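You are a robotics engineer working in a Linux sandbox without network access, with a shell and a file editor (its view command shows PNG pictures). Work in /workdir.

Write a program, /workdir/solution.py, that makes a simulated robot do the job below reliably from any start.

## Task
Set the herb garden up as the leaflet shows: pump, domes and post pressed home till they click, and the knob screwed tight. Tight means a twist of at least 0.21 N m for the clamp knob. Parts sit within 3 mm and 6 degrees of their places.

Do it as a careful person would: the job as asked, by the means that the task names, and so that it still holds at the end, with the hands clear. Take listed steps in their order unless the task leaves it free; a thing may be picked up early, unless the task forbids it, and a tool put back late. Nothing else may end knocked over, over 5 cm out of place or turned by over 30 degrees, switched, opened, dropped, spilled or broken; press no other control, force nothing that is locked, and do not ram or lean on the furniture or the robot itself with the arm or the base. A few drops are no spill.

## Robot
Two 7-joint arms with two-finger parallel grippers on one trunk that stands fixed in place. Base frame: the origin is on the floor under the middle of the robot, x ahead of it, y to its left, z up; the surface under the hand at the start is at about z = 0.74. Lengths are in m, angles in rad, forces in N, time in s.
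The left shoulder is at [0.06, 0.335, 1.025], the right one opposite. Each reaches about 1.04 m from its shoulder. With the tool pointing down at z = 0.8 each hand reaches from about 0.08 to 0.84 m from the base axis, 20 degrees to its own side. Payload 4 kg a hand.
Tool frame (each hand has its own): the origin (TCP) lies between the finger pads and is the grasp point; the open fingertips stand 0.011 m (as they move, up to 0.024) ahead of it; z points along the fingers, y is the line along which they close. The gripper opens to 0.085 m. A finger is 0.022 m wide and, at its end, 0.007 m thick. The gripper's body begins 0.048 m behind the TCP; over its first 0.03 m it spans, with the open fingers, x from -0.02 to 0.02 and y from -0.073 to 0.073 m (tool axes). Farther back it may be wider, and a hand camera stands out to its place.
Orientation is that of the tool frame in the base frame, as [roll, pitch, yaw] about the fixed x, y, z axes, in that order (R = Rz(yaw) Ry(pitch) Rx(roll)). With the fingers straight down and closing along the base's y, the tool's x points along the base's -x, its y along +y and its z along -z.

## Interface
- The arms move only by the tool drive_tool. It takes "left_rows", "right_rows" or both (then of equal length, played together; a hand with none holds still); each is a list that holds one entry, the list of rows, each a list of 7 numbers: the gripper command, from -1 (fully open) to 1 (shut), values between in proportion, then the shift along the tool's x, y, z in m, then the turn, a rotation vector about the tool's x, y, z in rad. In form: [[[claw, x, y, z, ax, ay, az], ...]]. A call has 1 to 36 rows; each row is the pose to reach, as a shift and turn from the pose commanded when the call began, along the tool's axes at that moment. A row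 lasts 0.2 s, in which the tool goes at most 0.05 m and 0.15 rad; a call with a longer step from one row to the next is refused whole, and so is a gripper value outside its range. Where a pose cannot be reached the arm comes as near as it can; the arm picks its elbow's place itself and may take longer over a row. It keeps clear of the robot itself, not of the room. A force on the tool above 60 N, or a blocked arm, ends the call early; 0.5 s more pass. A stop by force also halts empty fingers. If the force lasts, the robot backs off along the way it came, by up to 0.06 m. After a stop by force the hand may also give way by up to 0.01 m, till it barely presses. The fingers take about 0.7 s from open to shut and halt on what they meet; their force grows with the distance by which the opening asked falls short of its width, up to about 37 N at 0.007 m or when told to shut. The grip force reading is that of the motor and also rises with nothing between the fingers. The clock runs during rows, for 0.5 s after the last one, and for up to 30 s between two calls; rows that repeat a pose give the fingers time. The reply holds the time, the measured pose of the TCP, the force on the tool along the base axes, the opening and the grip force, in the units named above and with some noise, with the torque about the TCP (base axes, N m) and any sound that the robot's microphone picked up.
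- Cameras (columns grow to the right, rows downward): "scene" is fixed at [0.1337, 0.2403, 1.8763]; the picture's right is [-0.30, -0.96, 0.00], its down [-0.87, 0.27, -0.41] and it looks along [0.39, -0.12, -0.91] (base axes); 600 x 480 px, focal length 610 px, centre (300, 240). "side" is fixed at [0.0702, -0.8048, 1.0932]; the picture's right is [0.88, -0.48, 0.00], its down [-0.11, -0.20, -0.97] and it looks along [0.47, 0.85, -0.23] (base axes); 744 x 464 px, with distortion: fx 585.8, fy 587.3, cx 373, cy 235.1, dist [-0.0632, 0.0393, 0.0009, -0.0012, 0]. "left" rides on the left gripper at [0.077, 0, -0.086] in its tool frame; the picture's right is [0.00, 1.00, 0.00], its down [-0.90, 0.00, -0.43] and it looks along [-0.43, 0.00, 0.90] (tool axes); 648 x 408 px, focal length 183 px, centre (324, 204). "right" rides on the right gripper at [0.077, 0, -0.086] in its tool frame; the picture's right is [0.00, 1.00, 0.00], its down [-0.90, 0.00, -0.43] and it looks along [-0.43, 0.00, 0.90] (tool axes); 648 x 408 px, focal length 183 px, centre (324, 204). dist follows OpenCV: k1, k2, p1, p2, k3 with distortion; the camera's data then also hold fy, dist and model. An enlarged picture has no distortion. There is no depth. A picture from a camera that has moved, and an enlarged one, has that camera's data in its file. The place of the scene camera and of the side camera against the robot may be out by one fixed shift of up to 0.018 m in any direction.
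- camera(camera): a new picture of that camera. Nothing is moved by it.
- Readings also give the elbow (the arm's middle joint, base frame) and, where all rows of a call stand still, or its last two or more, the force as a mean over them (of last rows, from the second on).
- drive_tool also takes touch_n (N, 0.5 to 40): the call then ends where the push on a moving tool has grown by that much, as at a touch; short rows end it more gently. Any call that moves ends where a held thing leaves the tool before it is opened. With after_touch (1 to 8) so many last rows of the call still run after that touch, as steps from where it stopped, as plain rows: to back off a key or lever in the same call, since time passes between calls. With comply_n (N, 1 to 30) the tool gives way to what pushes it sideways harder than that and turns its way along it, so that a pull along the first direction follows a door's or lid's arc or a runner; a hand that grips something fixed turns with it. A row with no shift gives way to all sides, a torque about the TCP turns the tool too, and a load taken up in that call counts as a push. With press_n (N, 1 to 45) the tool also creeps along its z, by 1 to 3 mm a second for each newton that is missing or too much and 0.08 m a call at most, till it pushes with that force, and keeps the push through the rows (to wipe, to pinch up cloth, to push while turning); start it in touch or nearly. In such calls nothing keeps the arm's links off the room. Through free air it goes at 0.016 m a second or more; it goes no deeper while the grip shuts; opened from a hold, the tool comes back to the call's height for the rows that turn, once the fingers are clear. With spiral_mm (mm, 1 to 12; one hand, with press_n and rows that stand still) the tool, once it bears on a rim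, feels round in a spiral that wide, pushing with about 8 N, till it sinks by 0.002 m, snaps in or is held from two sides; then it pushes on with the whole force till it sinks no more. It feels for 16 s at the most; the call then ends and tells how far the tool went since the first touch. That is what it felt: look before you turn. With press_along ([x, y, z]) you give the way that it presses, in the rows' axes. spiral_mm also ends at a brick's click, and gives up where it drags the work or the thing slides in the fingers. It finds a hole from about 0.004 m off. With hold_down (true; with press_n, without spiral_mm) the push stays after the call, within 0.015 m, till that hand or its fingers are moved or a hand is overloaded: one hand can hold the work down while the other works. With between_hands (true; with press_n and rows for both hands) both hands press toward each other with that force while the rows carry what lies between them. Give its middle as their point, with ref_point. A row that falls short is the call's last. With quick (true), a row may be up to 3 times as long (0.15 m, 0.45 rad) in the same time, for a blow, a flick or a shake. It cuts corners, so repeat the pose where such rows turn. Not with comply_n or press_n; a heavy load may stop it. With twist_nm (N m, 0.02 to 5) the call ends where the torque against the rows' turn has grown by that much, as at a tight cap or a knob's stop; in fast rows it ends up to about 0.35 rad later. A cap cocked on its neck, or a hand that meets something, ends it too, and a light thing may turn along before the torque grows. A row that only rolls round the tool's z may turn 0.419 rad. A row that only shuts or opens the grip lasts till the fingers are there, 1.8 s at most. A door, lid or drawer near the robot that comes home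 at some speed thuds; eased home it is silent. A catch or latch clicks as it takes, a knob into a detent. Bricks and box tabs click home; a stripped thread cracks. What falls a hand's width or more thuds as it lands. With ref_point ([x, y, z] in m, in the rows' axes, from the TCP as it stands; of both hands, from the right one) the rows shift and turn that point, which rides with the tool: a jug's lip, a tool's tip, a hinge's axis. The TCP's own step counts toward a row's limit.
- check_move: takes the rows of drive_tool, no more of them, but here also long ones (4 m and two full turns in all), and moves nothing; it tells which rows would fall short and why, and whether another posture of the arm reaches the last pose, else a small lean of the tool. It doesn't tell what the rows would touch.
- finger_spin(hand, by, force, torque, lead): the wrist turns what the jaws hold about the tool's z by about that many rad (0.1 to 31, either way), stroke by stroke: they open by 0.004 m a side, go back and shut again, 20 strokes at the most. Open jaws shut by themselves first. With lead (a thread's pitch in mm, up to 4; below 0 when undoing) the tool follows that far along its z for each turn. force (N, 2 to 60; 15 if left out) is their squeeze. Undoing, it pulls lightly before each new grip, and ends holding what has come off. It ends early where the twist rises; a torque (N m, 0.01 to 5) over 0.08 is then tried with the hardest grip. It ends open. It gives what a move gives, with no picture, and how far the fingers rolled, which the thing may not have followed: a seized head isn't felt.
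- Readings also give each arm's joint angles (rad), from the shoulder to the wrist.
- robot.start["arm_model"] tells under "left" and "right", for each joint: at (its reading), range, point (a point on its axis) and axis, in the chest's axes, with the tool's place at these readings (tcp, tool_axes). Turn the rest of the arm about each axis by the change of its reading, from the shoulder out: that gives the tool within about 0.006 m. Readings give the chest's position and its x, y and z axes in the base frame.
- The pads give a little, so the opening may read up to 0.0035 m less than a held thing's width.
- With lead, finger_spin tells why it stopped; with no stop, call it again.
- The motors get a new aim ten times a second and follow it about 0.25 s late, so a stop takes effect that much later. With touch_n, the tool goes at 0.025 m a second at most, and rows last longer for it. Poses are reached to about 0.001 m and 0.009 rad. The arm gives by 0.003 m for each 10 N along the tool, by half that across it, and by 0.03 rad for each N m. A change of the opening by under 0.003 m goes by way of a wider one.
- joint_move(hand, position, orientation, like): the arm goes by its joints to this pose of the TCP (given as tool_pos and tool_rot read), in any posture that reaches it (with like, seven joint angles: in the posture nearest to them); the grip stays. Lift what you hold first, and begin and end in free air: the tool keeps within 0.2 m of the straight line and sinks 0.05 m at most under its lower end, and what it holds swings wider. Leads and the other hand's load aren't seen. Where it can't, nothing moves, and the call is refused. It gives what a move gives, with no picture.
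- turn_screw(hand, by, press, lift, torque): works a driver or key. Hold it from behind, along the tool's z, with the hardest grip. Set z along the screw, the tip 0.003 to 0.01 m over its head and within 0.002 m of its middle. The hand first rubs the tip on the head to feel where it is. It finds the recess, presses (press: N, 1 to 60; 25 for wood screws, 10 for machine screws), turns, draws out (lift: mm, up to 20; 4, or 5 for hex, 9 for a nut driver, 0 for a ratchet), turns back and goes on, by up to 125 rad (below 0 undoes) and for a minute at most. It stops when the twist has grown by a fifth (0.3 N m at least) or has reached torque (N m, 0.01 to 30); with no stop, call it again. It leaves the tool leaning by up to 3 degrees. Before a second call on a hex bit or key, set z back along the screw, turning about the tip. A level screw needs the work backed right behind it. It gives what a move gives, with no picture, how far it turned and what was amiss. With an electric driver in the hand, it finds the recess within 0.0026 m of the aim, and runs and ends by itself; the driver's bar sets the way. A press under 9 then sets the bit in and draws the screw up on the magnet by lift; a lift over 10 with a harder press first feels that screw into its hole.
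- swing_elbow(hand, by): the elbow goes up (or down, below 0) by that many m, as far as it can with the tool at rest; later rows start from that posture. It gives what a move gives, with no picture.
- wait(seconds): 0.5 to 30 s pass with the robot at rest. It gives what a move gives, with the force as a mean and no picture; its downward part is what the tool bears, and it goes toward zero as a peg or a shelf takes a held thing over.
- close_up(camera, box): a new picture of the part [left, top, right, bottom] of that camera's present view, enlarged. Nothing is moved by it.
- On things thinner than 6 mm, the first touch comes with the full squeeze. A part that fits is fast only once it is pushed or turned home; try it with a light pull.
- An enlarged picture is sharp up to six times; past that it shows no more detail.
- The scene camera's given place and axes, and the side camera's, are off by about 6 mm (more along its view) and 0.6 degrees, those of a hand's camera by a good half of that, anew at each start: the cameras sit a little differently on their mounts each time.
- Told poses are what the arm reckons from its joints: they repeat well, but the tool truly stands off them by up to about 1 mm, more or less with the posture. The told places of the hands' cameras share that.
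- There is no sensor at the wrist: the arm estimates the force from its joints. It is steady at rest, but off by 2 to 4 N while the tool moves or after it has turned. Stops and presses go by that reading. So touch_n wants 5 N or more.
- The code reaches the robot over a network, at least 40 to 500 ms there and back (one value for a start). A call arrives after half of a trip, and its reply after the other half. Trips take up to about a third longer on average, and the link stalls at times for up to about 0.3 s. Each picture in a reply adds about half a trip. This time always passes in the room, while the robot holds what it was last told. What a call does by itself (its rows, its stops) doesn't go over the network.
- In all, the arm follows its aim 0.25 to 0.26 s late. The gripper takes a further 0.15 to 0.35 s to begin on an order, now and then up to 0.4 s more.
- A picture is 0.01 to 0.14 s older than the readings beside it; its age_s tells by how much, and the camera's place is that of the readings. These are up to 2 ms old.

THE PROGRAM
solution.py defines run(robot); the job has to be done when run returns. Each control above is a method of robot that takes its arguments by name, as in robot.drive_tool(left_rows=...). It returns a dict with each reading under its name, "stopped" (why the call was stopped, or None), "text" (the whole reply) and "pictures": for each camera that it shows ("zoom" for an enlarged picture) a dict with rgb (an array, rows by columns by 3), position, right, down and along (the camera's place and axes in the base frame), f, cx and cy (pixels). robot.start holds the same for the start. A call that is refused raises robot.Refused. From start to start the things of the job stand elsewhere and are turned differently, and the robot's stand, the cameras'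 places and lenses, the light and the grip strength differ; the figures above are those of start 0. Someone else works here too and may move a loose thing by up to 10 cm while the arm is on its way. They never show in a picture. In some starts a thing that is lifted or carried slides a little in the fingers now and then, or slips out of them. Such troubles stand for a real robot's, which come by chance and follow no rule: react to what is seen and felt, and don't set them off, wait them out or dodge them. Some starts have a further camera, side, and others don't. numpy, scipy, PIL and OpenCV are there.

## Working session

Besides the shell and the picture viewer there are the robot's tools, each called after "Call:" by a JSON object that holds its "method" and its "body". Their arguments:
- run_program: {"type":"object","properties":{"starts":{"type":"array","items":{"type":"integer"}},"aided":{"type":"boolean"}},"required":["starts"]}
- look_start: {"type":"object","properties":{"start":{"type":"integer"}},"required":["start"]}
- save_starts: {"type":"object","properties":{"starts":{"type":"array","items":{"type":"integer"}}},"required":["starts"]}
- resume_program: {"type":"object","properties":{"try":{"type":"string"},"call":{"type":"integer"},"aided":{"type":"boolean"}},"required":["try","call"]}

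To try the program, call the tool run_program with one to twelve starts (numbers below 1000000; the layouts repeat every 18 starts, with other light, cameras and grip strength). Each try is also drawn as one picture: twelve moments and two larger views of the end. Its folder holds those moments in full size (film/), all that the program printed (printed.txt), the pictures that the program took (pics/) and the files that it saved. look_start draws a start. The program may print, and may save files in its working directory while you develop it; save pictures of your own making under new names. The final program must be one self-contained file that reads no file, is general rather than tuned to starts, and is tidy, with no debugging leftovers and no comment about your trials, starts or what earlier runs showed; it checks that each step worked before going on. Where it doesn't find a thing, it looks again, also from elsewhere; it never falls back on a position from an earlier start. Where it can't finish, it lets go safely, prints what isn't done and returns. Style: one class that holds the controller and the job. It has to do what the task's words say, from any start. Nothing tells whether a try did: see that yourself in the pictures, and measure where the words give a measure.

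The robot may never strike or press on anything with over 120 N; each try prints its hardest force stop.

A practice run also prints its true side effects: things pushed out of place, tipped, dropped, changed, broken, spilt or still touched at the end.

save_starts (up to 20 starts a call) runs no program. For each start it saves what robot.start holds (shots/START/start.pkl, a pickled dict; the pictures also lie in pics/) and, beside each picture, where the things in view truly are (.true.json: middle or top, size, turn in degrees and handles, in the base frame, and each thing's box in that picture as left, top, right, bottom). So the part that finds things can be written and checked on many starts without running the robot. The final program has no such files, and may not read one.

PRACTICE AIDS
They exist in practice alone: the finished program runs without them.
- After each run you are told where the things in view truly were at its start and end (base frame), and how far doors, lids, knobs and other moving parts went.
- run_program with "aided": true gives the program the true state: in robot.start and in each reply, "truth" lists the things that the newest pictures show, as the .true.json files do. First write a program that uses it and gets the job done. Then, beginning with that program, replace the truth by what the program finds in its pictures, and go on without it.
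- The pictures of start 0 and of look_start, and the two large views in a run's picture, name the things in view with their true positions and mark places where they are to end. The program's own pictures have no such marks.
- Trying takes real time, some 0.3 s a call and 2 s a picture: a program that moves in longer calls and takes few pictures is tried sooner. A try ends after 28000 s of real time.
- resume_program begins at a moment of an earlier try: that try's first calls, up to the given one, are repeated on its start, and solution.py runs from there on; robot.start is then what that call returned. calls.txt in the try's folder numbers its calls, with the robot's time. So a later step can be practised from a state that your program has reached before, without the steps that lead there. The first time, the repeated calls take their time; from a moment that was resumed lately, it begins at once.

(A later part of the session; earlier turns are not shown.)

```bash
cd /workdir && ls && wc -l src/*.py
```

```text
base0.py
build.sh
dev.py
devtail.py
exp1.py
exp2.py
final_v1.py.txt
pics
runs
shots
solution.py
src
src_ctx3
src_ctx4
src_ctx5
src_ctx6
src_ctx7
src_ctx8
start0
tools
v
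   47 src/00_head.py
  187 src/10_geometry.py
  143 src/20_parts.py
  177 src/30_vision.py
  239 src/40_search.py
  209 src/45_plan.py
  812 src/50_robot.py
 1814 total
```

```bash
cd /workdir && cat src/00_head.py src/10_geometry.py src/20_parts.py
```

```text
"""Sets up the herb garden: pump, deck, baskets, plugs, domes, post, hood and clamp knob.

Parts are found by laying their outlines on the pictures. Each one is measured again in the
fingers, together with its seat, and is lowered until it is felt, or heard, to be home.
"""
from functools import lru_cache
from itertools import product
from types import SimpleNamespace as Record

import cv2
import numpy as np
from numpy.linalg import inv, norm
from scipy import ndimage
from scipy.optimize import least_squares
from scipy.spatial import ConvexHull, KDTree
from scipy.spatial.transform import Rotation

MM = 0.001
X, Y, Z = 0, 1, 2
UP = np.array([0.0, 0.0, 1.0])
ROUND = 24                  # the symmetry that stands for a round part

TABLE = 0.74
WORK_AREA = np.array([(0.27, 1.0), (-0.55, 0.75)])      # x and y ranges in which parts are looked for
SPARE_AREA = np.array([(0.38, 0.70), (-0.35, 0.55)])    # and those in which they may be set down

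SIDES = {"left": 1, "right": -1}
SHOULDERS = {hand: np.array([0.06, 0.335 * side, 1.025]) for hand, side in SIDES.items()}
UPPER_ARM, FOREARM, WRIST_TO_TCP = 0.4208, 0.3143, 0.3095
ELBOW_UP = [0.0, 0.2, 0.0, 1.5, 0.0, 1.4, 0.0]
WIDEST = 0.085
WIDER_TO_TAKE, WIDER_TO_LEAVE = 18 * MM, 10 * MM        # the opening beyond a part's width
TILTS = np.radians([-50, -37, -25, -12, 0, 12, 25, 37, 50, 65])
HOVER = 0.075               # the height above a grasp from which the hand looks at the part
AMPLE = 0.025               # a clearance beyond which more is of no use
LONG = 0.06                 # the half length from which a part counts as long
TWIST = 0.3                 # N m on the knob, with a margin over the 0.21 that counts as tight
LAST_NIP = 0.4              # and that of a last short turn, since the arm only estimates the twist
ASKEW = np.radians(1.0)     # the hood's turn on the post beyond which it is set square again
ARM_GIVE = np.radians(0.8)  # how much of a turn the arm and the pads take up before the hood follows
PATIENCE = 16               # the moves, failed ones included, that one step of the leaflet may take

PROFILE = 40                # samples to each side of an edge
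FAINT_EDGE = 0.05           # the change of tone that counts as half an edge
SURE, LIKELY, FOUND = 0.6, 0.52, 0.45       # the least scores of a clear, a fair and a faint sighting
STILL_THERE = 0.33                          # that of a thing which is where it was expected
BEYOND_DOUBT = 0.78                         # and one that no thing reaches away from its true place


# ---------------------------------------------------------------- geometry

def changed(record, **fields):
    return Record(**{**vars(record), **fields})


def pose(position=(0, 0, 0), turn=(0, 0, 0)):
    """A 4 x 4 pose from a position and a rotation vector."""
    result = np.eye(4)
    result[:3, :3] = Rotation.from_rotvec(turn).as_matrix()
    result[:3, 3] = position
    return result


def upright(position, yaw=0.0):
    return pose(position, (0, 0, yaw))


def shifted(frame, shift):
    """The frame moved along the base axes."""
    return pose(shift) @ frame


def raised(frame, height):
    return shifted(frame, (0, 0, height))


def carry(frame, points):
    return np.asarray(points) @ frame[:3, :3].T + frame[:3, 3]


def turn_of(frame):
    return Rotation.from_matrix(frame[:3, :3]).as_rotvec()


def yaw_of(frame):
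    """The heading of a frame whose y axis is about level."""
    return np.arctan2(-frame[0, 1], frame[1, 1])


def stands(frame):
    return frame[2, 2] > 0.99


def wrap(angle):
    return (angle + np.pi) % (2 * np.pi) - np.pi


def tool_pose(position, heading, tilt=0.0, bank=0.0):
    """Fingers down, camera toward the heading; tilt swings the fingers that way, bank sideways."""
    return upright(position, heading) @ pose(turn=(np.pi + bank, 0, 0)) @ pose(turn=(0, tilt, 0))


def heading_of(tool):
    return np.arctan2(tool[0, 1], -tool[1, 1])


def over(tool, height):
    """The tool moved upward, but square to the line along which its fingers close."""
    way = UP - tool[:3, Y] * tool[2, Y]
    return shifted(tool, height * way / way[2])


def turned(frame, count):
    """A pose and its copies, turned evenly about its own z axis."""
    return np.array([frame @ upright((0, 0, 0), 2 * np.pi * k / count) for k in range(count)])


def turned_like(frame, count, model):
    """Of those copies, the one that is turned most like the model."""
    return max(turned(frame, count), key=lambda copy: np.sum(copy[:3, :3] * model[:3, :3]))


def part_way(move, share):
    return pose(move[:3, 3] * share, turn_of(move) * share)


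def between(first, second, step, turn_step=0.1):
    """Poses along the straight way from one pose to another, the first left out."""
    move = inv(first) @ second
    count = int(max(norm(move[:3, 3]) / step, norm(turn_of(move)) / turn_step)) + 1
    return [first @ part_way(move, k / count) for k in range(1, count + 1)]


def ring(radius, z, x=0.0, y=0.0, count=24):
    angles = np.arange(count) * 2 * np.pi / count
    return np.c_[x + radius * np.cos(angles), y + radius * np.sin(angles), np.full(count, z)] * MM


def rectangle(half_x, half_y, z, x=0.0, y=0.0):
    corners = ((-1, -1), (1, -1), (1, 1), (-1, 1))
    return np.array([(x + a * half_x, y + b * half_y, z) for a, b in corners]) * MM


def lathe(*profile):
    return np.vstack([ring(radius, z) for radius, z in profile])


def box(half_x, half_y, low, high, x=0.0, y=0.0, fillet=0.0):
    """The corner points of a box; a fillet rounds all of its edges."""
    core = np.vstack([rectangle(half_x - fillet, half_y - fillet, z, x, y)
                      for z in (low + fillet, high - fillet)])
    if not fillet:
        return core
    ball = np.vstack([ring(fillet * np.cos(a), fillet * np.sin(a), count=12)
                      for a in np.radians(np.arange(-90, 91, 30))])
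    return (core[:, None] + ball).reshape(-1, 3)


def shape(solids, loops=(), spacing=2.0):
    """A body of convex solids, sampled along its edges; loops are drawn on it, anticlockwise as they are seen."""
    edges, faces = [], []
    for points in solids:
        hull = ConvexHull(points)
        faces.append(np.unique(hull.equations.round(6), axis=0))
        for i, neighbours in enumerate(hull.neighbors):
            for k, j in enumerate(neighbours):
                first, second = hull.equations[i, :3], hull.equations[j, :3]
                if i < j and first @ second < 0.9999:
                    edges.append((*points[np.delete(hull.simplices[i], k)], first, second,
                                  first @ second < 0.75))
    for loop in loops:
        outward = np.cross(loop[1] - loop[0], loop[2] - loop[1])
        edges += [(a, b, outward, outward, True) for a, b in zip(loop, np.roll(loop, -1, axis=0))]
    samples = []
    for a, b, first, second, sharp in edges:
        length = norm(b - a)
        count = int(length / (spacing * MM) + 0.6)
        samples += [(*(a + (b - a) * (k + 0.5) / count), *((b - a) / length), *first, *second, sharp)
                    for k in range(count)]
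    samples, corners = np.array(samples), np.vstack(solids)
    low, high = corners.min(axis=0), corners.max(axis=0)
    body = Record(solids=solids, loops=loops, faces=faces, corners=corners,
                  middle=(low + high) / 2, half=(high - low) / 2, radius=norm(high - low) / 2,
                  points=samples[:, :3], tangents=samples[:, 3:6],
                  sides=(samples[:, 6:9], samples[:, 9:12]), sharp=samples[:, 12] > 0)
    scatter = np.random.default_rng(0).uniform(low, high, (3000, 3))
    body.inside = scatter[distance_to(body, np.eye(4), scatter) < -MM][:30]
    return body


def middle_of(thing):
    return carry(thing.frame, thing.kind.body.middle)


def lowest(body, frame):
    return carry(frame, body.corners)[:, 2].min()


def joined(members):
    """One body made of several, each given with its pose."""
    return shape([carry(frame, solid) for body, frame in members for solid in body.solids],
                 [carry(frame, loop) for body, frame in members for loop in body.loops], spacing=3)


def first_hits(bodies, starts, ends):
    """The share of the way from each start to its end at which a body is met; 1 where none is."""
    starts, ends = np.broadcast_arrays(starts, ends)
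    shares = np.ones(len(starts))
    for body, frame in bodies:
        points, rays = carry(inv(frame), starts), (ends - starts) @ frame[:3, :3]
        near = np.flatnonzero(norm(np.cross(body.middle - points, rays), axis=1) < body.radius * norm(rays, axis=1))
        for faces in body.faces if len(near) else ():
            height = points[near] @ faces[:, :3].T + faces[:, 3] + 0.15 * MM
            rate = rays[near] @ faces[:, :3].T + 1e-12
            crossing = -height / rate
            enter = np.where(rate < 0, crossing, 0).max(axis=1)
            leave = np.where(rate > 0, crossing, 1).min(axis=1)
            shares[near] = np.minimum(shares[near], np.where(enter < leave, enter, 1))
    return shares


def in_sight(points, bodies, eye):
    """Which of the points can be seen from the eye, past the bodies."""
    return first_hits(bodies, points, eye) == 1


def grid(area, step, z=0.0):
    return np.array(list(product(*(np.arange(low, high, step) for low, high in area), [z]))).reshape(-1, 3)


def distance_to(body, frame, points):
    """A lower bound on each point's distance from the body; below zero inside it."""
    points = carry(inv(frame), points)
    return np.min([(points @ faces[:, :3].T + faces[:, 3]).max(axis=1) for faces in body.faces], axis=0)


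# ---------------------------------------------------------------- the kit and the gripper (sizes in mm)

HOLES = (-75, 0, 75)
SOCKET = 66.1
TANK = shape([box(122, 2.25, 0, 80, y=y, fillet=1.5) for y in (-45.6, 45.6)]
             + [box(2.3, 44.8, 0, 80, x=x, fillet=1.5) for x in (-122.7, 122.7)]
             + [box(122, 45, 0, 8), box(18.1, 18.1, 0, 80, y=SOCKET)],
             [rectangle(12.3, 12.3, 80, y=SOCKET), rectangle(19.6, 16.5, 13.3, x=-37.5)], spacing=3)
PUMP = shape([box(15.9, 13, 0, 20.2, fillet=1.5), lathe((3.7, 20.2), (3.7, 30))], spacing=0.9)
DECK = shape([box(119.2, 42, 0, 12)], [ring(21.7, 12, x) for x in HOLES], spacing=3)
BASKET = shape([lathe((15.8, 0), (21.2, 29), (21.2, 36)), lathe((26.5, 36), (26.5, 38.9)),
                lathe((21.1, 38.9), (21.1, 48), (20.1, 50))], [ring(18.1, 50)])
PLUG = shape([lathe((11.7, 0), (16.35, 26), (16.3, 57.5))])
DOME = shape([lathe((25.1, 0), (25.1, 25.7), (21.15, 35.2))])
POST = shape([box(9.7, 9.7, 0, 169.5), box(5.9, 5.9, 169.5, 189), lathe((2.9, 189), (2.9, 202.2))],
             6 * [rectangle(9.7, 9.7, 0)], spacing=1)       # the foot, which has to meet the socket, counts most
BLOCK = shape([box(33, 33, 0, 34, fillet=4)], [rectangle(13, 13, 34)])
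HOOD = shape([box(110.3, 22.15, 0, 16.6, fillet=5.3), box(16, 31.9, 0, 20, y=50.1)],
             [rectangle(100, 3.75, 16.6), rectangle(6.5, 6.5, 20, y=SOCKET), rectangle(6.5, 6.5, 0, y=SOCKET)[::-1]]
             + [ring(3.1, 0, x, y, count=6)[::-1] for x, y in product(range(-90, 91, 20), (-9, 9))], spacing=3)
KNOB = shape([lathe((13, 0), (15.05, 4), (15.05, 18), (13.05, 20))], spacing=1.5)
SHUT_FINGERS = shape([box(11, 2.475, -13.6, 20.4, y=y) for y in (-3.225, 3.225)]
                     + [np.vstack([box(7.5, 12.55, -13, 11.7), rectangle(7.5, 10.5, 16.7)])], spacing=0.5)
LEAFLET = shape([carry(pose(7 * MM * UP, (np.pi / 3, 0, 0)),
                       np.vstack([box(210, 148.5, -4, 0, y=148.5), rectangle(170, 125, -40, y=125)]))], spacing=5)
IN_BLOCK = pose(6 * MM * UP)
HANGING = pose((0, 0.6 * MM, -3 * MM), (0.052, 0, 0))      # the hood on the post, until the knob is tight


def grip_at(point, width, below, axis=None, lean=180, cost=0.0):
    """A way to hold a part: at a point, closing along one of its axes (any across it if it is round).

    The fingertips may reach so far below the point, and the fingers lean by so many degrees.
    """
    return Record(point=np.array(point) * MM, width=width * MM, below=below * MM, axis=axis,
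                  lean=np.radians(lean), cost=cost)


def on_table(body, frame):
    """The pose, turned as it is, at which the body touches the table with its middle over the base's origin."""
    x, y, _ = carry(frame, body.middle)
    return shifted(frame, (-x, -y, TABLE - lowest(body, frame)))


def kind_of(name, body, colour=None, symmetry=1, count=1, grips=(), rests=((0, 0),), leans=(), clicks=False):
    """A kind of thing, with the turns about x and y, in degrees, at which it may rest or lean on another."""
    rests, leans = ([on_table(body, pose(turn=np.radians([*turn, 0]))) for turn in turns] for turns in (rests, leans))
    return Record(name=name, body=body, colour=colour, symmetry=symmetry, count=count, grips=grips,
                  rests=rests, leans=leans, clicks=clicks)


PACKED_POST = kind_of("packed post", joined([(BLOCK, inv(IN_BLOCK)), (POST, np.eye(4))]), symmetry=4)
EMPTY_BLOCK = kind_of("block", BLOCK)
STANDING_LEAFLET = kind_of("leaflet", LEAFLET, "pale")
KINDS = {kind.name: kind for kind in [          # in the order in which they are looked for
    kind_of("tank", TANK, "pale",
            grips=[grip_at((0, 70, 68), 36.6, 10, X, 70, 0.5),
                   *(grip_at((x, y, 72), 4.7, 8, Y, 70) for x, y in ((0, -45.6), (-40, 45.6), (40, 45.6))),
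                   *(grip_at((x, 0, 76), 4.7, 6, X, 30) for x in (-122.6, 122.6))]),
    kind_of("deck", DECK, "green", 2, leans=[(0, 9), (0, 18), (0, 27), (18, 0), (36, 0), (15, 15), (-15, 15)],
            grips=[grip_at((x, 0, 7), 34.9, 5.5, X, 8) for x in (-38, 38)]),
    kind_of("hood", HOOD, "pale", rests=[(0, 0), (90, 0), (174.4, 0)],
            leans=product((-22, 0, 22), (-24, -12, 0, 12, 24)),
            grips=[grip_at((0, 37, 10), 32, 8, X, 40), grip_at((0, 58, 10), 32, 8, X, cost=8),
                   *(grip_at((x, 0, 10), 44, 8, Y, 55, abs(x) / 60) for x in (-60, -32, 32, 60))]),
    kind_of("pump", PUMP, "blue", 2, clicks=True, rests=[(0, 0), (90, 0), (0, 90), (133, 0), (0, 141)],
            grips=[grip_at((0, 0, 15), 32, 7, X), grip_at((0, 0, 12), 26, 9, Y)]),
    kind_of("knob", KNOB, "green", ROUND, rests=[(0, 0), (0, 90)], grips=[grip_at((0, 0, 11), 30.3, 8)]),
    kind_of("basket", BASKET, "dark", ROUND, 3, rests=[(0, 0), (0, 73.4), (0, 180)],
            grips=[grip_at((0, 0, 45), 41.8, 5.3), grip_at((0, 0, 37.5), 53, 25, cost=1.5)]),
    kind_of("dome", DOME, "pale", ROUND, 3, clicks=True, rests=[(0, 0), (0, 90), (0, 180)],
            grips=[grip_at((0, 0, 17), 50.6, 11)]),
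    kind_of("plug", PLUG, "dark", ROUND, 3, rests=[(0, 0), (0, 90), (0, 180)],
            grips=[grip_at((0, 0, 53), 32.5, 5), grip_at((0, 0, 40), 32.5, 25, cost=1),
                   grip_at((0, 0, 28.8), 57.7, 25, Z, cost=3)]),
    kind_of("post", POST, None, 4, clicks=True, rests=[(0, 90)], leans=product([0], range(62, 119, 7)),
            grips=[grip_at((0, 0, z), 20, 12, axis, cost=(158 - z) / 25)
                   for z, axis in product((158, 105, 60, 15), (X, Y))])]}
ELBOW_ROOM = shape([lathe((100, -50), (100, 50))], spacing=20)


def is_packed(thing):
    return thing.kind.name == "post" and stands(thing.frame) and thing.frame[2, 3] < TABLE + 0.02


def sits_at(thing, place):
    offset = turned_like(thing.frame, thing.kind.symmetry, place) - place
    return (norm(carry(offset, thing.kind.body.middle)) < 4 * MM
            and norm(carry(offset, thing.kind.body.corners), axis=1).max() < 7 * MM)


def leaflet_steps():
    """Each part's seat in the tank's axes, with the step that bears it.

    Three heights over the seat go with it: below the first a part has gone in, at the second it is
    about to meet the seat's rim, and at the third it clears all the rest.
    """
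    def step(name, position, host, heights):
        home, entry, lift = np.array(heights) * MM
        return Record(kind=KINDS[name], seat=pose(np.array(position) * MM), host=host, home=home, entry=entry,
                      lift=lift, sag=HANGING if name == "hood" else np.eye(4), doubts=0)

    tank = step("tank", (0, 0, 0), None, (0, 0, 0))
    pump = step("pump", (-37.5, 0, 8), tank, (3.7, 11, 87))
    deck = step("deck", (0, 0, 68), tank, (3, 17, 32))
    baskets = [step("basket", (x, 0, 44), deck, (4.5, 22, 66)) for x in HOLES]
    plugs = [step("plug", (x, 0, 48), basket, (4, 36, 80)) for x, basket in zip(HOLES, baskets)]
    domes = [step("dome", (x, 0, 83), basket, (5.3, 16, 55)) for x, basket in zip(HOLES, baskets)]
    post = step("post", (0, SOCKET, 45), tank, (6, 40, 93))
    hood = step("hood", (0, 0, 215), post, (4, 24, 50))
    knob = step("knob", (0, SOCKET, 241), post, (3.7, 11, 22))
    return [tank, pump, deck, *baskets, *plugs, *domes, post, hood, knob]


# Before these steps, the hand that carries that part must reach these points of the tank with upright fingers.
UPRIGHT_WORK = {"pump": ("deck", np.array([(0, 0, 125)]) * MM),
                "post": ("hood", np.array([(0, 37, 290), (0, SOCKET, 300)]) * MM)}


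def fingertip(opening):
    """How far the fingertips stand ahead of the TCP, in m."""
    return np.sqrt((57 * MM) ** 2 - (opening / 2 - 6.4 * MM) ** 2) - 33 * MM


@lru_cache(maxsize=None)
def gripper(opening):
    """The fingers, their links and the palm, in the tool's axes."""
    def slab(half_x, near, far, z):
        return rectangle(half_x, (far - near) / 2, z, y=(far + near) / 2)

    pad, tip = opening / 2 / MM, fingertip(opening) / MM
    finger = np.vstack([slab(11, pad, pad + 7, tip), slab(11, pad, pad + 13, tip - 14),
                        slab(14, pad, pad + 13, tip - 42)])
    links = np.vstack([slab(14, pad, pad + 32, tip - 42), slab(20, 8, 73, -80)])
    return shape([finger, finger * (1, -1, 1), links, links * (1, -1, 1), box(20, 25, -80, -48)], spacing=8)


HAND_BALLS = np.array([(80, 0, -98, 28), (50, 0, -125, 20), (0, 0, -105, 40)]      # x, y, z, radius
                      + [(0, 0, z, 50) for z in range(-350, -140, 40)]) * MM
HAND_CAMERA = pose((0.0767, 0, -0.0865), (-0.3485, -0.3485, 1.5423))
KNUCKLES = shape([box(13.5, 15, -40, -16)])
```

```bash
cd /workdir && cat src/30_vision.py src/40_search.py
```

```text
# ---------------------------------------------------------------- pictures

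def make_view(picture, mount=np.eye(4)):
    """A picture with its camera's pose (x right, y down, z along), corrected by the mount."""
    frame = np.eye(4)
    axes = np.array([picture["right"], picture["down"], picture["along"]]).T
    frame[:3, :3] = Rotation.from_matrix(axes).as_matrix()
    frame[:3, 3] = picture["position"]
    frame = frame @ mount
    rgb = cv2.GaussianBlur(np.asarray(picture["rgb"], np.float32), (0, 0), 0.8)
    tones = tones_of(rgb)
    tones[..., 0] -= np.percentile(tones[::4, ::4, 0], 80)
    return Record(frame=frame, eye=frame[:3, 3], f=picture["f"], rgb=rgb, tones=tones, covers=[],
                  centre=np.array([picture["cx"], picture["cy"]]) - 0.5)


def covered(views, bodies):
    """The same views with further bodies that hide what is behind them."""
    return [changed(view, covers=view.covers + bodies) for view in views]


def tones_of(rgb):
    """Brightness and two colour differences, on a scale that makes little of shadows."""
    red, green, blue = np.moveaxis(np.log(rgb + 40), -1, 0)
    return np.stack([(red + green + blue) / 3, 2 * (red - green), 2 * (green - blue)], axis=-1)


def project(view, points):
    local = (np.asarray(points) - view.eye) @ view.frame[:3, :3]
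    return view.centre + view.f * local[..., :2] / np.maximum(local[..., 2:], 1e-3)


def in_picture(view, pixels, margin=2):
    size = np.array(view.rgb.shape[1::-1])
    return np.all((pixels >= margin) & (pixels <= size - 1 - margin), axis=-1)


def sample(image, pixels):
    pixels = np.clip(pixels, -1e4, 1e4).astype(np.float32)
    return cv2.remap(image, pixels[..., 0], pixels[..., 1], cv2.INTER_LINEAR, borderMode=cv2.BORDER_REPLICATE)


def visible_edges(view, body, frame, most=1500):
    """The points and tangents, in the body's axes, of its edges that the view should show."""
    to_eye = carry(inv(frame), view.eye) - body.points
    first, second = (np.sum(side * to_eye, axis=1) > 0 for side in body.sides)
    index = np.flatnonzero((first != second) | (body.sharp & first))
    index = index[::len(index) // most + 1]
    index = index[in_picture(view, project(view, carry(frame, body.points[index])))]
    spans = norm(np.cross(body.tangents[index], to_eye[index]), axis=1) / np.sum(to_eye[index] ** 2, axis=1)
    shares = np.minimum(4 * spans / spans.max(initial=1e-9), 1)     # a foreshortened edge gets fewer points
    index = index[np.diff(np.floor(np.cumsum(shares) + 0.5), prepend=0) > 0]
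    index = index[in_sight(carry(frame, body.points[index]), [(body, frame)] + view.covers, view.eye)]
    return body.points[index], body.tangents[index]


def edge_profiles(view, body, frame, pivot, reach):
    """Edge strength across each visible edge point, and how six small moves of the pivot shift it.

    Offsets count in PROFILE steps to either side, which together span the reach at the body.
    """
    points, tangents = visible_edges(view, body, frame)
    if not len(points):
        return np.zeros((0, 2 * PROFILE + 1)), np.zeros((0, 6))
    world = carry(frame, points)
    pixels = project(view, world)
    along = project(view, carry(frame, points + 1e-4 * tangents)) - pixels
    along /= norm(along, axis=1, keepdims=True) + 1e-12
    across = along[:, ::-1] * (1, -1)
    step = reach / PROFILE * view.f / np.median((world - view.eye) @ view.frame[:3, 2])
    rates = np.empty((len(points), 6))
    for k, nudge in enumerate(np.eye(6) * 1e-5):
        moved = carry(pivot @ pose(nudge[:3], nudge[3:]) @ inv(pivot), world)
        rates[:, k] = np.sum((project(view, moved) - pixels) * across, axis=1) / (1e-5 * step)
    lines = pixels[:, None] + across[:, None] * (np.arange(-PROFILE, PROFILE + 1) * step)[:, None]
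    colours = np.mean([sample(view.rgb, lines + along[:, None] * k) for k in (-3, -1.5, 0, 1.5, 3)], axis=0)
    blur = max(0.7 / step, 0.8)
    level = ndimage.gaussian_filter1d(colours, 4 * blur, axis=1, mode="nearest")
    slope = ndimage.gaussian_filter1d(colours, blur, axis=1, order=1, mode="nearest")
    jump = slope * 2.5 * np.hypot(blur, 1.1 / step)
    return norm(tones_of(level + 0.01 * jump) - tones_of(level), axis=-1) * 100, rates


def ridges(strength):
    """Marks each profile's peaks with a weight that levels off for strong edges."""
    peak = strength >= ndimage.maximum_filter1d(strength, 3, axis=1)
    peak[:, [0, -1]] = False
    return peak * strength ** 2 / (strength ** 2 + FAINT_EDGE ** 2) * (0.75 + 0.25 * np.tanh(2 * strength))


def search_move(strength, rates, spread):
    """The small move, within about the spread, that lays most edge points on edges."""
    random = np.random.default_rng(0)
    marks, rows = ridges(strength), np.arange(len(rates))
    moves = np.vstack([np.zeros(6), random.uniform(-1, 1, (1500, 6)) * spread])
    for width, scatter in ((3.5, 0.2), (2.2, 0.1), (1.5, 0.04), (1.2, 0.0)):
        kernel = -0.5 * (np.arange(-9, 10)[None] / width) ** 2
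        field = np.exp(ndimage.grey_dilation(np.log(marks + 1e-6), structure=kernel))
        offsets = np.clip(np.rint(moves @ rates.T).astype(int) + PROFILE, 0, 2 * PROFILE)
        scores = field[rows, offsets].mean(axis=1) - 0.01 * np.sum((moves / (spread + 1e-9)) ** 2, axis=1)
        best = moves[np.argsort(-scores)[:25]]
        moves = np.vstack([best, np.repeat(best, 24, axis=0) + random.normal(size=(600, 6)) * spread * scatter])
    return best[0]


def nearest_edges(strength, expected, width):
    """For each profile, the place and the weight of the best edge near the expected offset."""
    offsets, rows = np.arange(-PROFILE, PROFILE + 1), np.arange(len(strength))
    merit = ridges(strength) * np.exp(-0.5 * ((offsets - expected[:, None]) / width) ** 2)
    index = np.clip(merit.argmax(axis=1), 1, 2 * PROFILE - 1)
    before, at, after = (strength[rows, index + k] for k in (-1, 0, 1))
    fraction = np.clip(0.5 * (before - after) / (before - 2 * at + after - 1e-9), -0.5, 0.5)
    return offsets[index] + fraction, merit[rows, index]


def fit(views, body, frame, spread, pivot=None, tolerance=0.5 * MM):
    """Lays the body's edges on those of the views; gives its pose and the share of edges found.

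    The spread bounds the search: three shifts and three turns in the pivot's axes.
    """
    spread = np.array(spread, float)
    pivot = frame if pivot is None else pivot
    arms = np.abs(carry(inv(pivot) @ frame, body.corners)).max(axis=0)
    extent = spread[:3].max() + max(spread[3 + k] * np.delete(arms, k).max() for k in range(3))
    scale = 1.0
    while True:
        reach = max(1.2 * extent * scale, 8 * tolerance)
        found = [edge_profiles(view, body, frame, pivot, reach) for view in views]
        strength, rates = (np.vstack(part) for part in zip(*found))
        if len(rates) < 8:
            return frame, 0.0
        move = search_move(strength, rates, spread * scale)
        width = max(tolerance / reach * PROFILE, 1.5)
        for _ in range(5):
            offsets, weights = nearest_edges(strength, rates @ move, width)
            scaled = rates * spread / width
            move = spread * np.linalg.solve((scaled.T * weights) @ scaled + 4 * np.eye(6),
                                            (scaled.T * weights) @ offsets / width)
        change = pivot @ pose(move[:3], move[3:]) @ inv(pivot)
        frame, pivot = change @ frame, change @ pivot
        if reach <= 8 * tolerance:
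            return frame, float(weights.mean())
        scale *= 0.3


def fit_freely(view, body, frame, pixels):
    """As fit, to within so many pixels, in the view of a camera that may sit askew on its mount."""
    distance, pivot = norm(frame[:3, 3] - view.eye), pose(frame[:3, 3], turn_of(view.frame))
    spread = (0.012, 0.012, 0.035 * distance, 0.015, 0.015, 0.015)
    return fit([view], body, frame, spread, pivot, pixels * distance / view.f)


def solve_mount(sighting, true_pose, others=(), landmark=np.eye(4)):
    """The error of a camera's mount, the landmark's pose and the bearing error that remains.

    A sighting is (view, body, pose as seen). The first is of a body whose true pose is known; the
    others are of the landmark, whose place on the table is known only roughly and is solved for as well.
    """
    def bearings(camera, frame, points):
        points = carry(inv(camera) @ frame, points)
        return points / norm(points, axis=1, keepdims=True)

    def poses(x):
        return pose(x[:3], x[3:6]), landmark @ upright((*x[6:8], 0), x[8])

    def misfits(x):
        mount, place = poses(x)
        errors = [bearings(view.frame, seen, points) - bearings(view.frame @ mount, true, points)
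                  for (view, _, seen), true, points in zip(sightings, [true_pose] + [place] * len(others), outlines)]
        return np.concatenate([error.ravel() / len(error) ** 0.5 for error in errors] + [0.02 * x])

    sightings = [sighting, *others]
    outlines = [visible_edges(view, body, seen, most=200)[0] for view, body, seen in sightings]
    result = least_squares(misfits, np.zeros(9), x_scale=0.01)
    return (*poses(result.x), norm(result.fun[:-9]) / len(sightings) ** 0.5)


# ---------------------------------------------------------------- finding parts

def colour_match(tones, colour):
    """From 0 to 1: how well tones go with a colour, under any likely light; glare goes half with green and blue."""
    def ramp(values, none, full):
        return np.clip((values - none) / (full - none), 0, 1)

    brightness, reddish, yellowish = np.moveaxis(tones, -1, 0)
    grey = ramp(np.abs(reddish) + np.abs(yellowish), 0.75, 0.5)
    glare = 0.5 * grey * ramp(brightness, -0.3, -0.1)
    if colour == "green":
        return glare + (1 - glare) * ramp(reddish, 0.0, -0.2) * ramp(yellowish, 0.0, 0.1)
    if colour == "blue":
        return glare + (1 - glare) * ramp(yellowish, 0.0, -0.15) * ramp(reddish + yellowish, 0.0, -0.15)
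    if colour == "dark":
        return (ramp(brightness, -0.25, -0.45) * ramp(reddish + yellowish, 1.25, 0.95)
                * ramp(np.minimum(reddish, yellowish), -0.35, -0.2))
    if colour == "pale":
        return grey * ramp(brightness, -0.9, -0.6)
    return np.ones_like(brightness)


def colour_share(views, kind, frame):
    """How much of a part at that pose has its colour, and how much of it is in sight at all."""
    points, matches = carry(frame, kind.body.inside), []
    for view in views:
        pixels = project(view, points)
        seen = in_picture(view, pixels) & in_sight(points, view.covers, view.eye)
        matches += list(colour_match(sample(view.tones, pixels[None])[0, seen], kind.colour))
    return sum(matches) / max(len(matches), 1), len(matches) / len(points) / len(views)


def free_depths(view):
    """For each pixel, how far the view reaches before one of its covers ends it."""
    height, width = view.rgb.shape[:2]
    pixels = np.stack(np.meshgrid(np.arange(1.5, width, 4), np.arange(1.5, height, 4)), axis=-1)
    rays = np.dstack([(pixels - view.centre) / view.f, np.ones(pixels.shape[:2])])
    depths = 2 * first_hits(view.covers, view.eye, carry(view.frame, 2 * rays.reshape(-1, 3)))
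    depths = cv2.erode(np.float32(depths.reshape(pixels.shape[:2])), np.ones((3, 3)), borderValue=-1)
    return cv2.resize(depths + 0.015, (width, height), interpolation=cv2.INTER_NEAREST)


def edge_pixels(view, body, frame):
    return np.rint(project(view, carry(frame, visible_edges(view, body, frame)[0]))).astype(int)


def explained_edges(view):
    """1 along the edges of the view's covers, which speak for no other part, else 0."""
    explained = np.zeros(view.rgb.shape[:2], np.float32)
    for body, frame in view.covers:
        for pixel in edge_pixels(view, body, frame):
            cv2.circle(explained, pixel.tolist(), 3, 1, -1)
    return explained


def edge_fields(view, reach):
    """For eight directions: how clear an unexplained edge across it lies within reach of each pixel."""
    right, down = (cv2.Sobel(view.tones, cv2.CV_32F, k, 1 - k, scale=0.4) for k in (1, 0))
    xx, yy, xy = (np.sum(a * b, axis=-1) for a, b in ((right, right), (down, down), (right, down)))
    marks = (xx + yy) / (xx + yy + 4 * FAINT_EDGE ** 2 + 6 * np.median(xx + yy))
    marks *= 1 - cv2.dilate(view.explained, np.ones((3, 3)))
    angles = np.arctan2(2 * xy, xx - yy)
    disc = cv2.getStructuringElement(cv2.MORPH_ELLIPSE, (2 * int(0.7 * reach) + 1,) * 2)
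    fields = [cv2.dilate(marks * np.maximum(np.cos(angles - k * np.pi / 4), 0) ** 2, disc) for k in range(8)]
    fields = np.array([cv2.GaussianBlur(field, (0, 0), 0.4 * reach) for field in fields])
    return fields - 0.5 * fields.mean(axis=0)


def chart_of(view, kind, spots, step):
    """A view made ready for trying a kind of part at many spots: its covers give way to a map of depths."""
    distance = norm(spots.mean(axis=0) + TABLE * UP - view.eye)
    return changed(view, covers=[], depths=free_depths(view), cell=0.2 * distance,
                   tint=colour_match(view.tones, kind.colour),
                   fields=edge_fields(view, max(0.6 * step * view.f / distance, 1.5)))


def chart_points(chart, spots, points):
    """For each spot and each point shifted by it: its pixel's flat index, whether it shows, and its ray's slopes."""
    height, width = chart.depths.shape
    first, second = (np.float32(part @ chart.frame[:3, :3]).T for part in (spots - chart.eye, points))
    x, y, z = first[:, :, None] + second[:, None, :]
    z = np.maximum(z, np.float32(MM))
    slopes = x / z, y / z
    columns, rows = (np.clip(slope * np.float32(chart.f) + np.float32(centre + 0.5), 0, size - 1).astype(np.int32)
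                     for slope, centre, size in zip(slopes, chart.centre, (width, height)))
    pixels = rows * width + columns
    return pixels, z < chart.depths.take(pixels), slopes


def coloured_spots(charts, points, spots, needed):
    """The spots by which the points can be shifted so that enough of them show, with the right colour."""
    matched = seen = np.zeros(len(spots))
    for chart in charts:
        pixels, shown, _ = chart_points(chart, spots, points)
        matched, seen = matched + (chart.tint.take(pixels) * shown).mean(axis=1), seen + shown.mean(axis=1)
    return spots[(seen >= needed * len(charts)) & (matched > (needed + 0.2) * seen)]


def outline_scores(charts, body, frame, spots):
    """How well the body's outline meets edges when it is shifted to each of the spots."""
    met, seen = np.zeros((2, len(spots)))
    for chart in charts:
        cells = np.floor(spots[:, :2] / chart.cell) @ (1, 1000)
        for members in (cells == k for k in np.unique(cells)):
            points, tangents = visible_edges(chart, body, shifted(frame, spots[members].mean(axis=0)), most=120)
            if len(points) >= 10:
                pixels, shown, slopes = chart_points(chart, spots[members], carry(frame, points))
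                x, y, z = np.float32(tangents @ frame[:3, :3].T @ chart.frame[:3, :3]).T
                angles = np.arctan2(x - z * slopes[0], z * slopes[1] - y)
                directions = np.rint(angles * np.float32(8 / np.pi)).astype(np.int32) & 7
                met[members] += np.mean(chart.fields.take(directions * chart.depths.size + pixels) * shown, axis=1)
                seen[members] += shown.mean(axis=1)
    return met / np.maximum(seen, 0.7 * len(charts))


def grid_step(kind):
    return max(5 * MM, kind.body.radius / 14)


def turned_copies(kind, rest):
    """The resting pose at enough headings to meet any of them within a step of the grid."""
    if kind.name == "leaflet":      # it faces the robot
        return [upright((0, 0, 0), yaw) @ rest for yaw in np.radians(np.arange(-120, -59, 5))]
    symmetry = kind.symmetry if abs(rest[2, 2]) > 0.99 else 1
    radius = norm(carry(rest, kind.body.corners)[:, :2], axis=1).max()
    count = 1 if symmetry == ROUND else int(2 * np.pi / symmetry * radius / (1.5 * grid_step(kind))) + 1
    return [upright((0, 0, 0), 2 * np.pi * k / (count * symmetry)) @ rest for k in range(count)]


def area_round(middle, reach):
    return np.clip(np.add.outer(middle[:2], (-reach, reach)), WORK_AREA[:, :1], WORK_AREA[:, 1:])


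def spaced_best(places, scores, count, gap):
    """The indices of the highest scores, leaving out places beside a better one."""
    scores, best = np.array(scores), []
    while len(best) < count and scores.max(initial=0) > 0.05:
        best.append(scores.argmax())
        scores[norm(places - places[best[-1]], axis=1) < gap] = 0
    return best


def clashes(body, frame, others):
    """Whether the body would reach well into one of the others."""
    inside = carry(frame, body.inside)
    return any(np.mean(distance_to(*other, inside) < -2 * MM) > 0.15 for other in others)


def candidates(views, kind, area, count, fallen):
    """Rough poses, well apart and the likeliest first, of such a part within the area.

    It stands on the table; if it may have fallen, it rests in any way on whatever is beneath it.
    """
    step = grid_step(kind)
    spots, bearers = grid(area, step), [(body, frame) for body, frame in views[0].covers if body is not LEAFLET]
    spots[:, 2] = 0.13 * (1 - first_hits(bearers, spots + (TABLE + 0.13) * UP, spots + TABLE * UP))
    bridged = np.c_[spots[:, :2], [spots[near, 2].max() for near in
                                   KDTree(spots[:, :2]).query_ball_point(spots[:, :2], 0.4 * kind.body.radius)]]
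    spots = np.unique(np.vstack([spots * (1, 1, 0), spots, bridged]), axis=0) if fallen else spots[spots[:, 2] < MM]
    middles = spots + carry(kind.rests[0], kind.body.middle)
    spots = spots[np.all([in_picture(view, project(view, middles)) for view in views], axis=0)]
    if not len(spots):
        return []
    charts, frames, scores = [chart_of(view, kind, spots, step) for view in views], [], []
    for rest in [rest for rest in kind.rests if fallen or stands(rest)] + (kind.leans if len(views) > 1 else []):
        for frame in turned_copies(kind, rest):
            inside = carry(frame, kind.body.inside)
            left = coloured_spots(charts, inside, coloured_spots(charts, inside[:4], spots, 0.2), 0.35)
            outlines = outline_scores(charts, kind.body, frame, left)
            for i in spaced_best(left, outlines, count, 2 * step):
                frames.append(shifted(frame, left[i]))
                scores.append(outlines[i])
    places = np.array([[*carry(frame, kind.body.middle), *3 * step * frame[:3, 2]] for frame in frames])
    frames = [frames[i] for i in spaced_best(places, scores, 4 * count, 3 * step)]
    return [frame for frame in frames if not clashes(kind.body, frame, views[0].covers)][:count]


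def settle(views, kind, frame, reach, expected=False, loose=False):
    """Fits a part by sliding and turning it a little where it rests, or in any way if it is loose.

    Gives its pose and a score up to 1. A part that is expected there may be half hidden, or pale with glare.
    """
    turn = min(reach / kind.body.radius, 0.35)
    spin = 0 if kind.symmetry == ROUND and (loose or abs(frame[2, 2]) > 0.99) else turn
    pivot, spread = upright(carry(frame, kind.body.middle)), (reach, reach, 0, 0, 0, spin)
    if loose:
        spin = min(spin * kind.body.radius / norm(kind.body.half[:2]), 0.6)
        pivot, spread = frame @ pose(kind.body.middle), (reach, reach, reach, turn, turn, spin)
    tolerance = max(0.5 * MM, *(1.2 * norm(frame[:3, 3] - view.eye) / view.f for view in views))
    frame, score = fit(views, kind.body, frame, spread, pivot, tolerance)
    share, seen = colour_share(views, kind, frame)
    if expected:
        return frame, score * np.clip(share / 0.7, 0.6 * (score > SURE), 1)
    return frame, score * min(share / 0.7, 1) * min(seen / 0.5, 1)


def search(views, kind, area, count=1, fallen=False, seats=()):
    """The likeliest poses of such parts, on one of the seats or else clear of the covers, with their scores."""
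    def rated(frame, score):
        marks = [view.explained[y, x] for view in views for x, y in edge_pixels(view, kind.body, frame)]
        return frame, score - max(sum(marks) / max(len(marks), 1) - 0.08, 0)

    views = [changed(view, explained=explained_edges(view)) for view in views]
    hits, reach = [], 1.5 * grid_step(kind)
    for frame in candidates(views, kind, area, 2 * count + (10 if fallen else 4), fallen):
        hits.append(rated(*settle(views, kind, frame, reach)))
        if fallen and len(views) > 1:
            frame, score = settle(views, kind, frame, reach + 4 * MM, loose=True)
            sunk = max(TABLE - 3 * MM - lowest(kind.body, frame), 0)
            hits.append(rated(frame, score - 0.06 - 20 * sunk))     # a freer fit has to be clearly the better one
    found, taken = [], list(views[0].covers)
    for frame, score in best_first(hits):
        if not clashes(kind.body, frame, taken):
            found.append((frame, score))
            taken.append((kind.body, frame))
    for seat in seats:      # there its edges run close to those of the seat
        frame, score = settle(views, kind, seat, reach, expected=True, loose=True)
        found.append(rated(frame, score + 0.13))
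    return best_first(found)[:count]


def follow(views, kind, frame, reach):
    """Fits a thing where it is expected. A long one that was moved still fits there in part, so it is sought nearby."""
    frame, score = settle(views, kind, frame, reach, expected=True)
    lengths = kind.body.half * (1 - np.abs(frame[2, :3]))
    if lengths.max() < LONG or score > BEYOND_DOUBT:
        return frame, score
    hits = [settle(views[:1], kind, frame @ pose(slide * np.eye(3)[lengths.argmax()]), 16 * MM, expected=True)
            for slide in np.array([-85, -55, -25, 25, 55, 85]) * MM]
    hits = best_first(hits)[:1] + search(views[:1], kind, area_round(carry(frame, kind.body.middle), 0.12))
    elsewhere, rival = best_first([settle(views, kind, turned_like(guess, 2, frame), reach, expected=True)
                                   for guess, _ in hits])[0]
    return (elsewhere, rival) if rival > max(score + 0.04, SURE) else (frame, score)


def best_first(hits):
    return sorted(hits, key=lambda hit: -hit[1])
```

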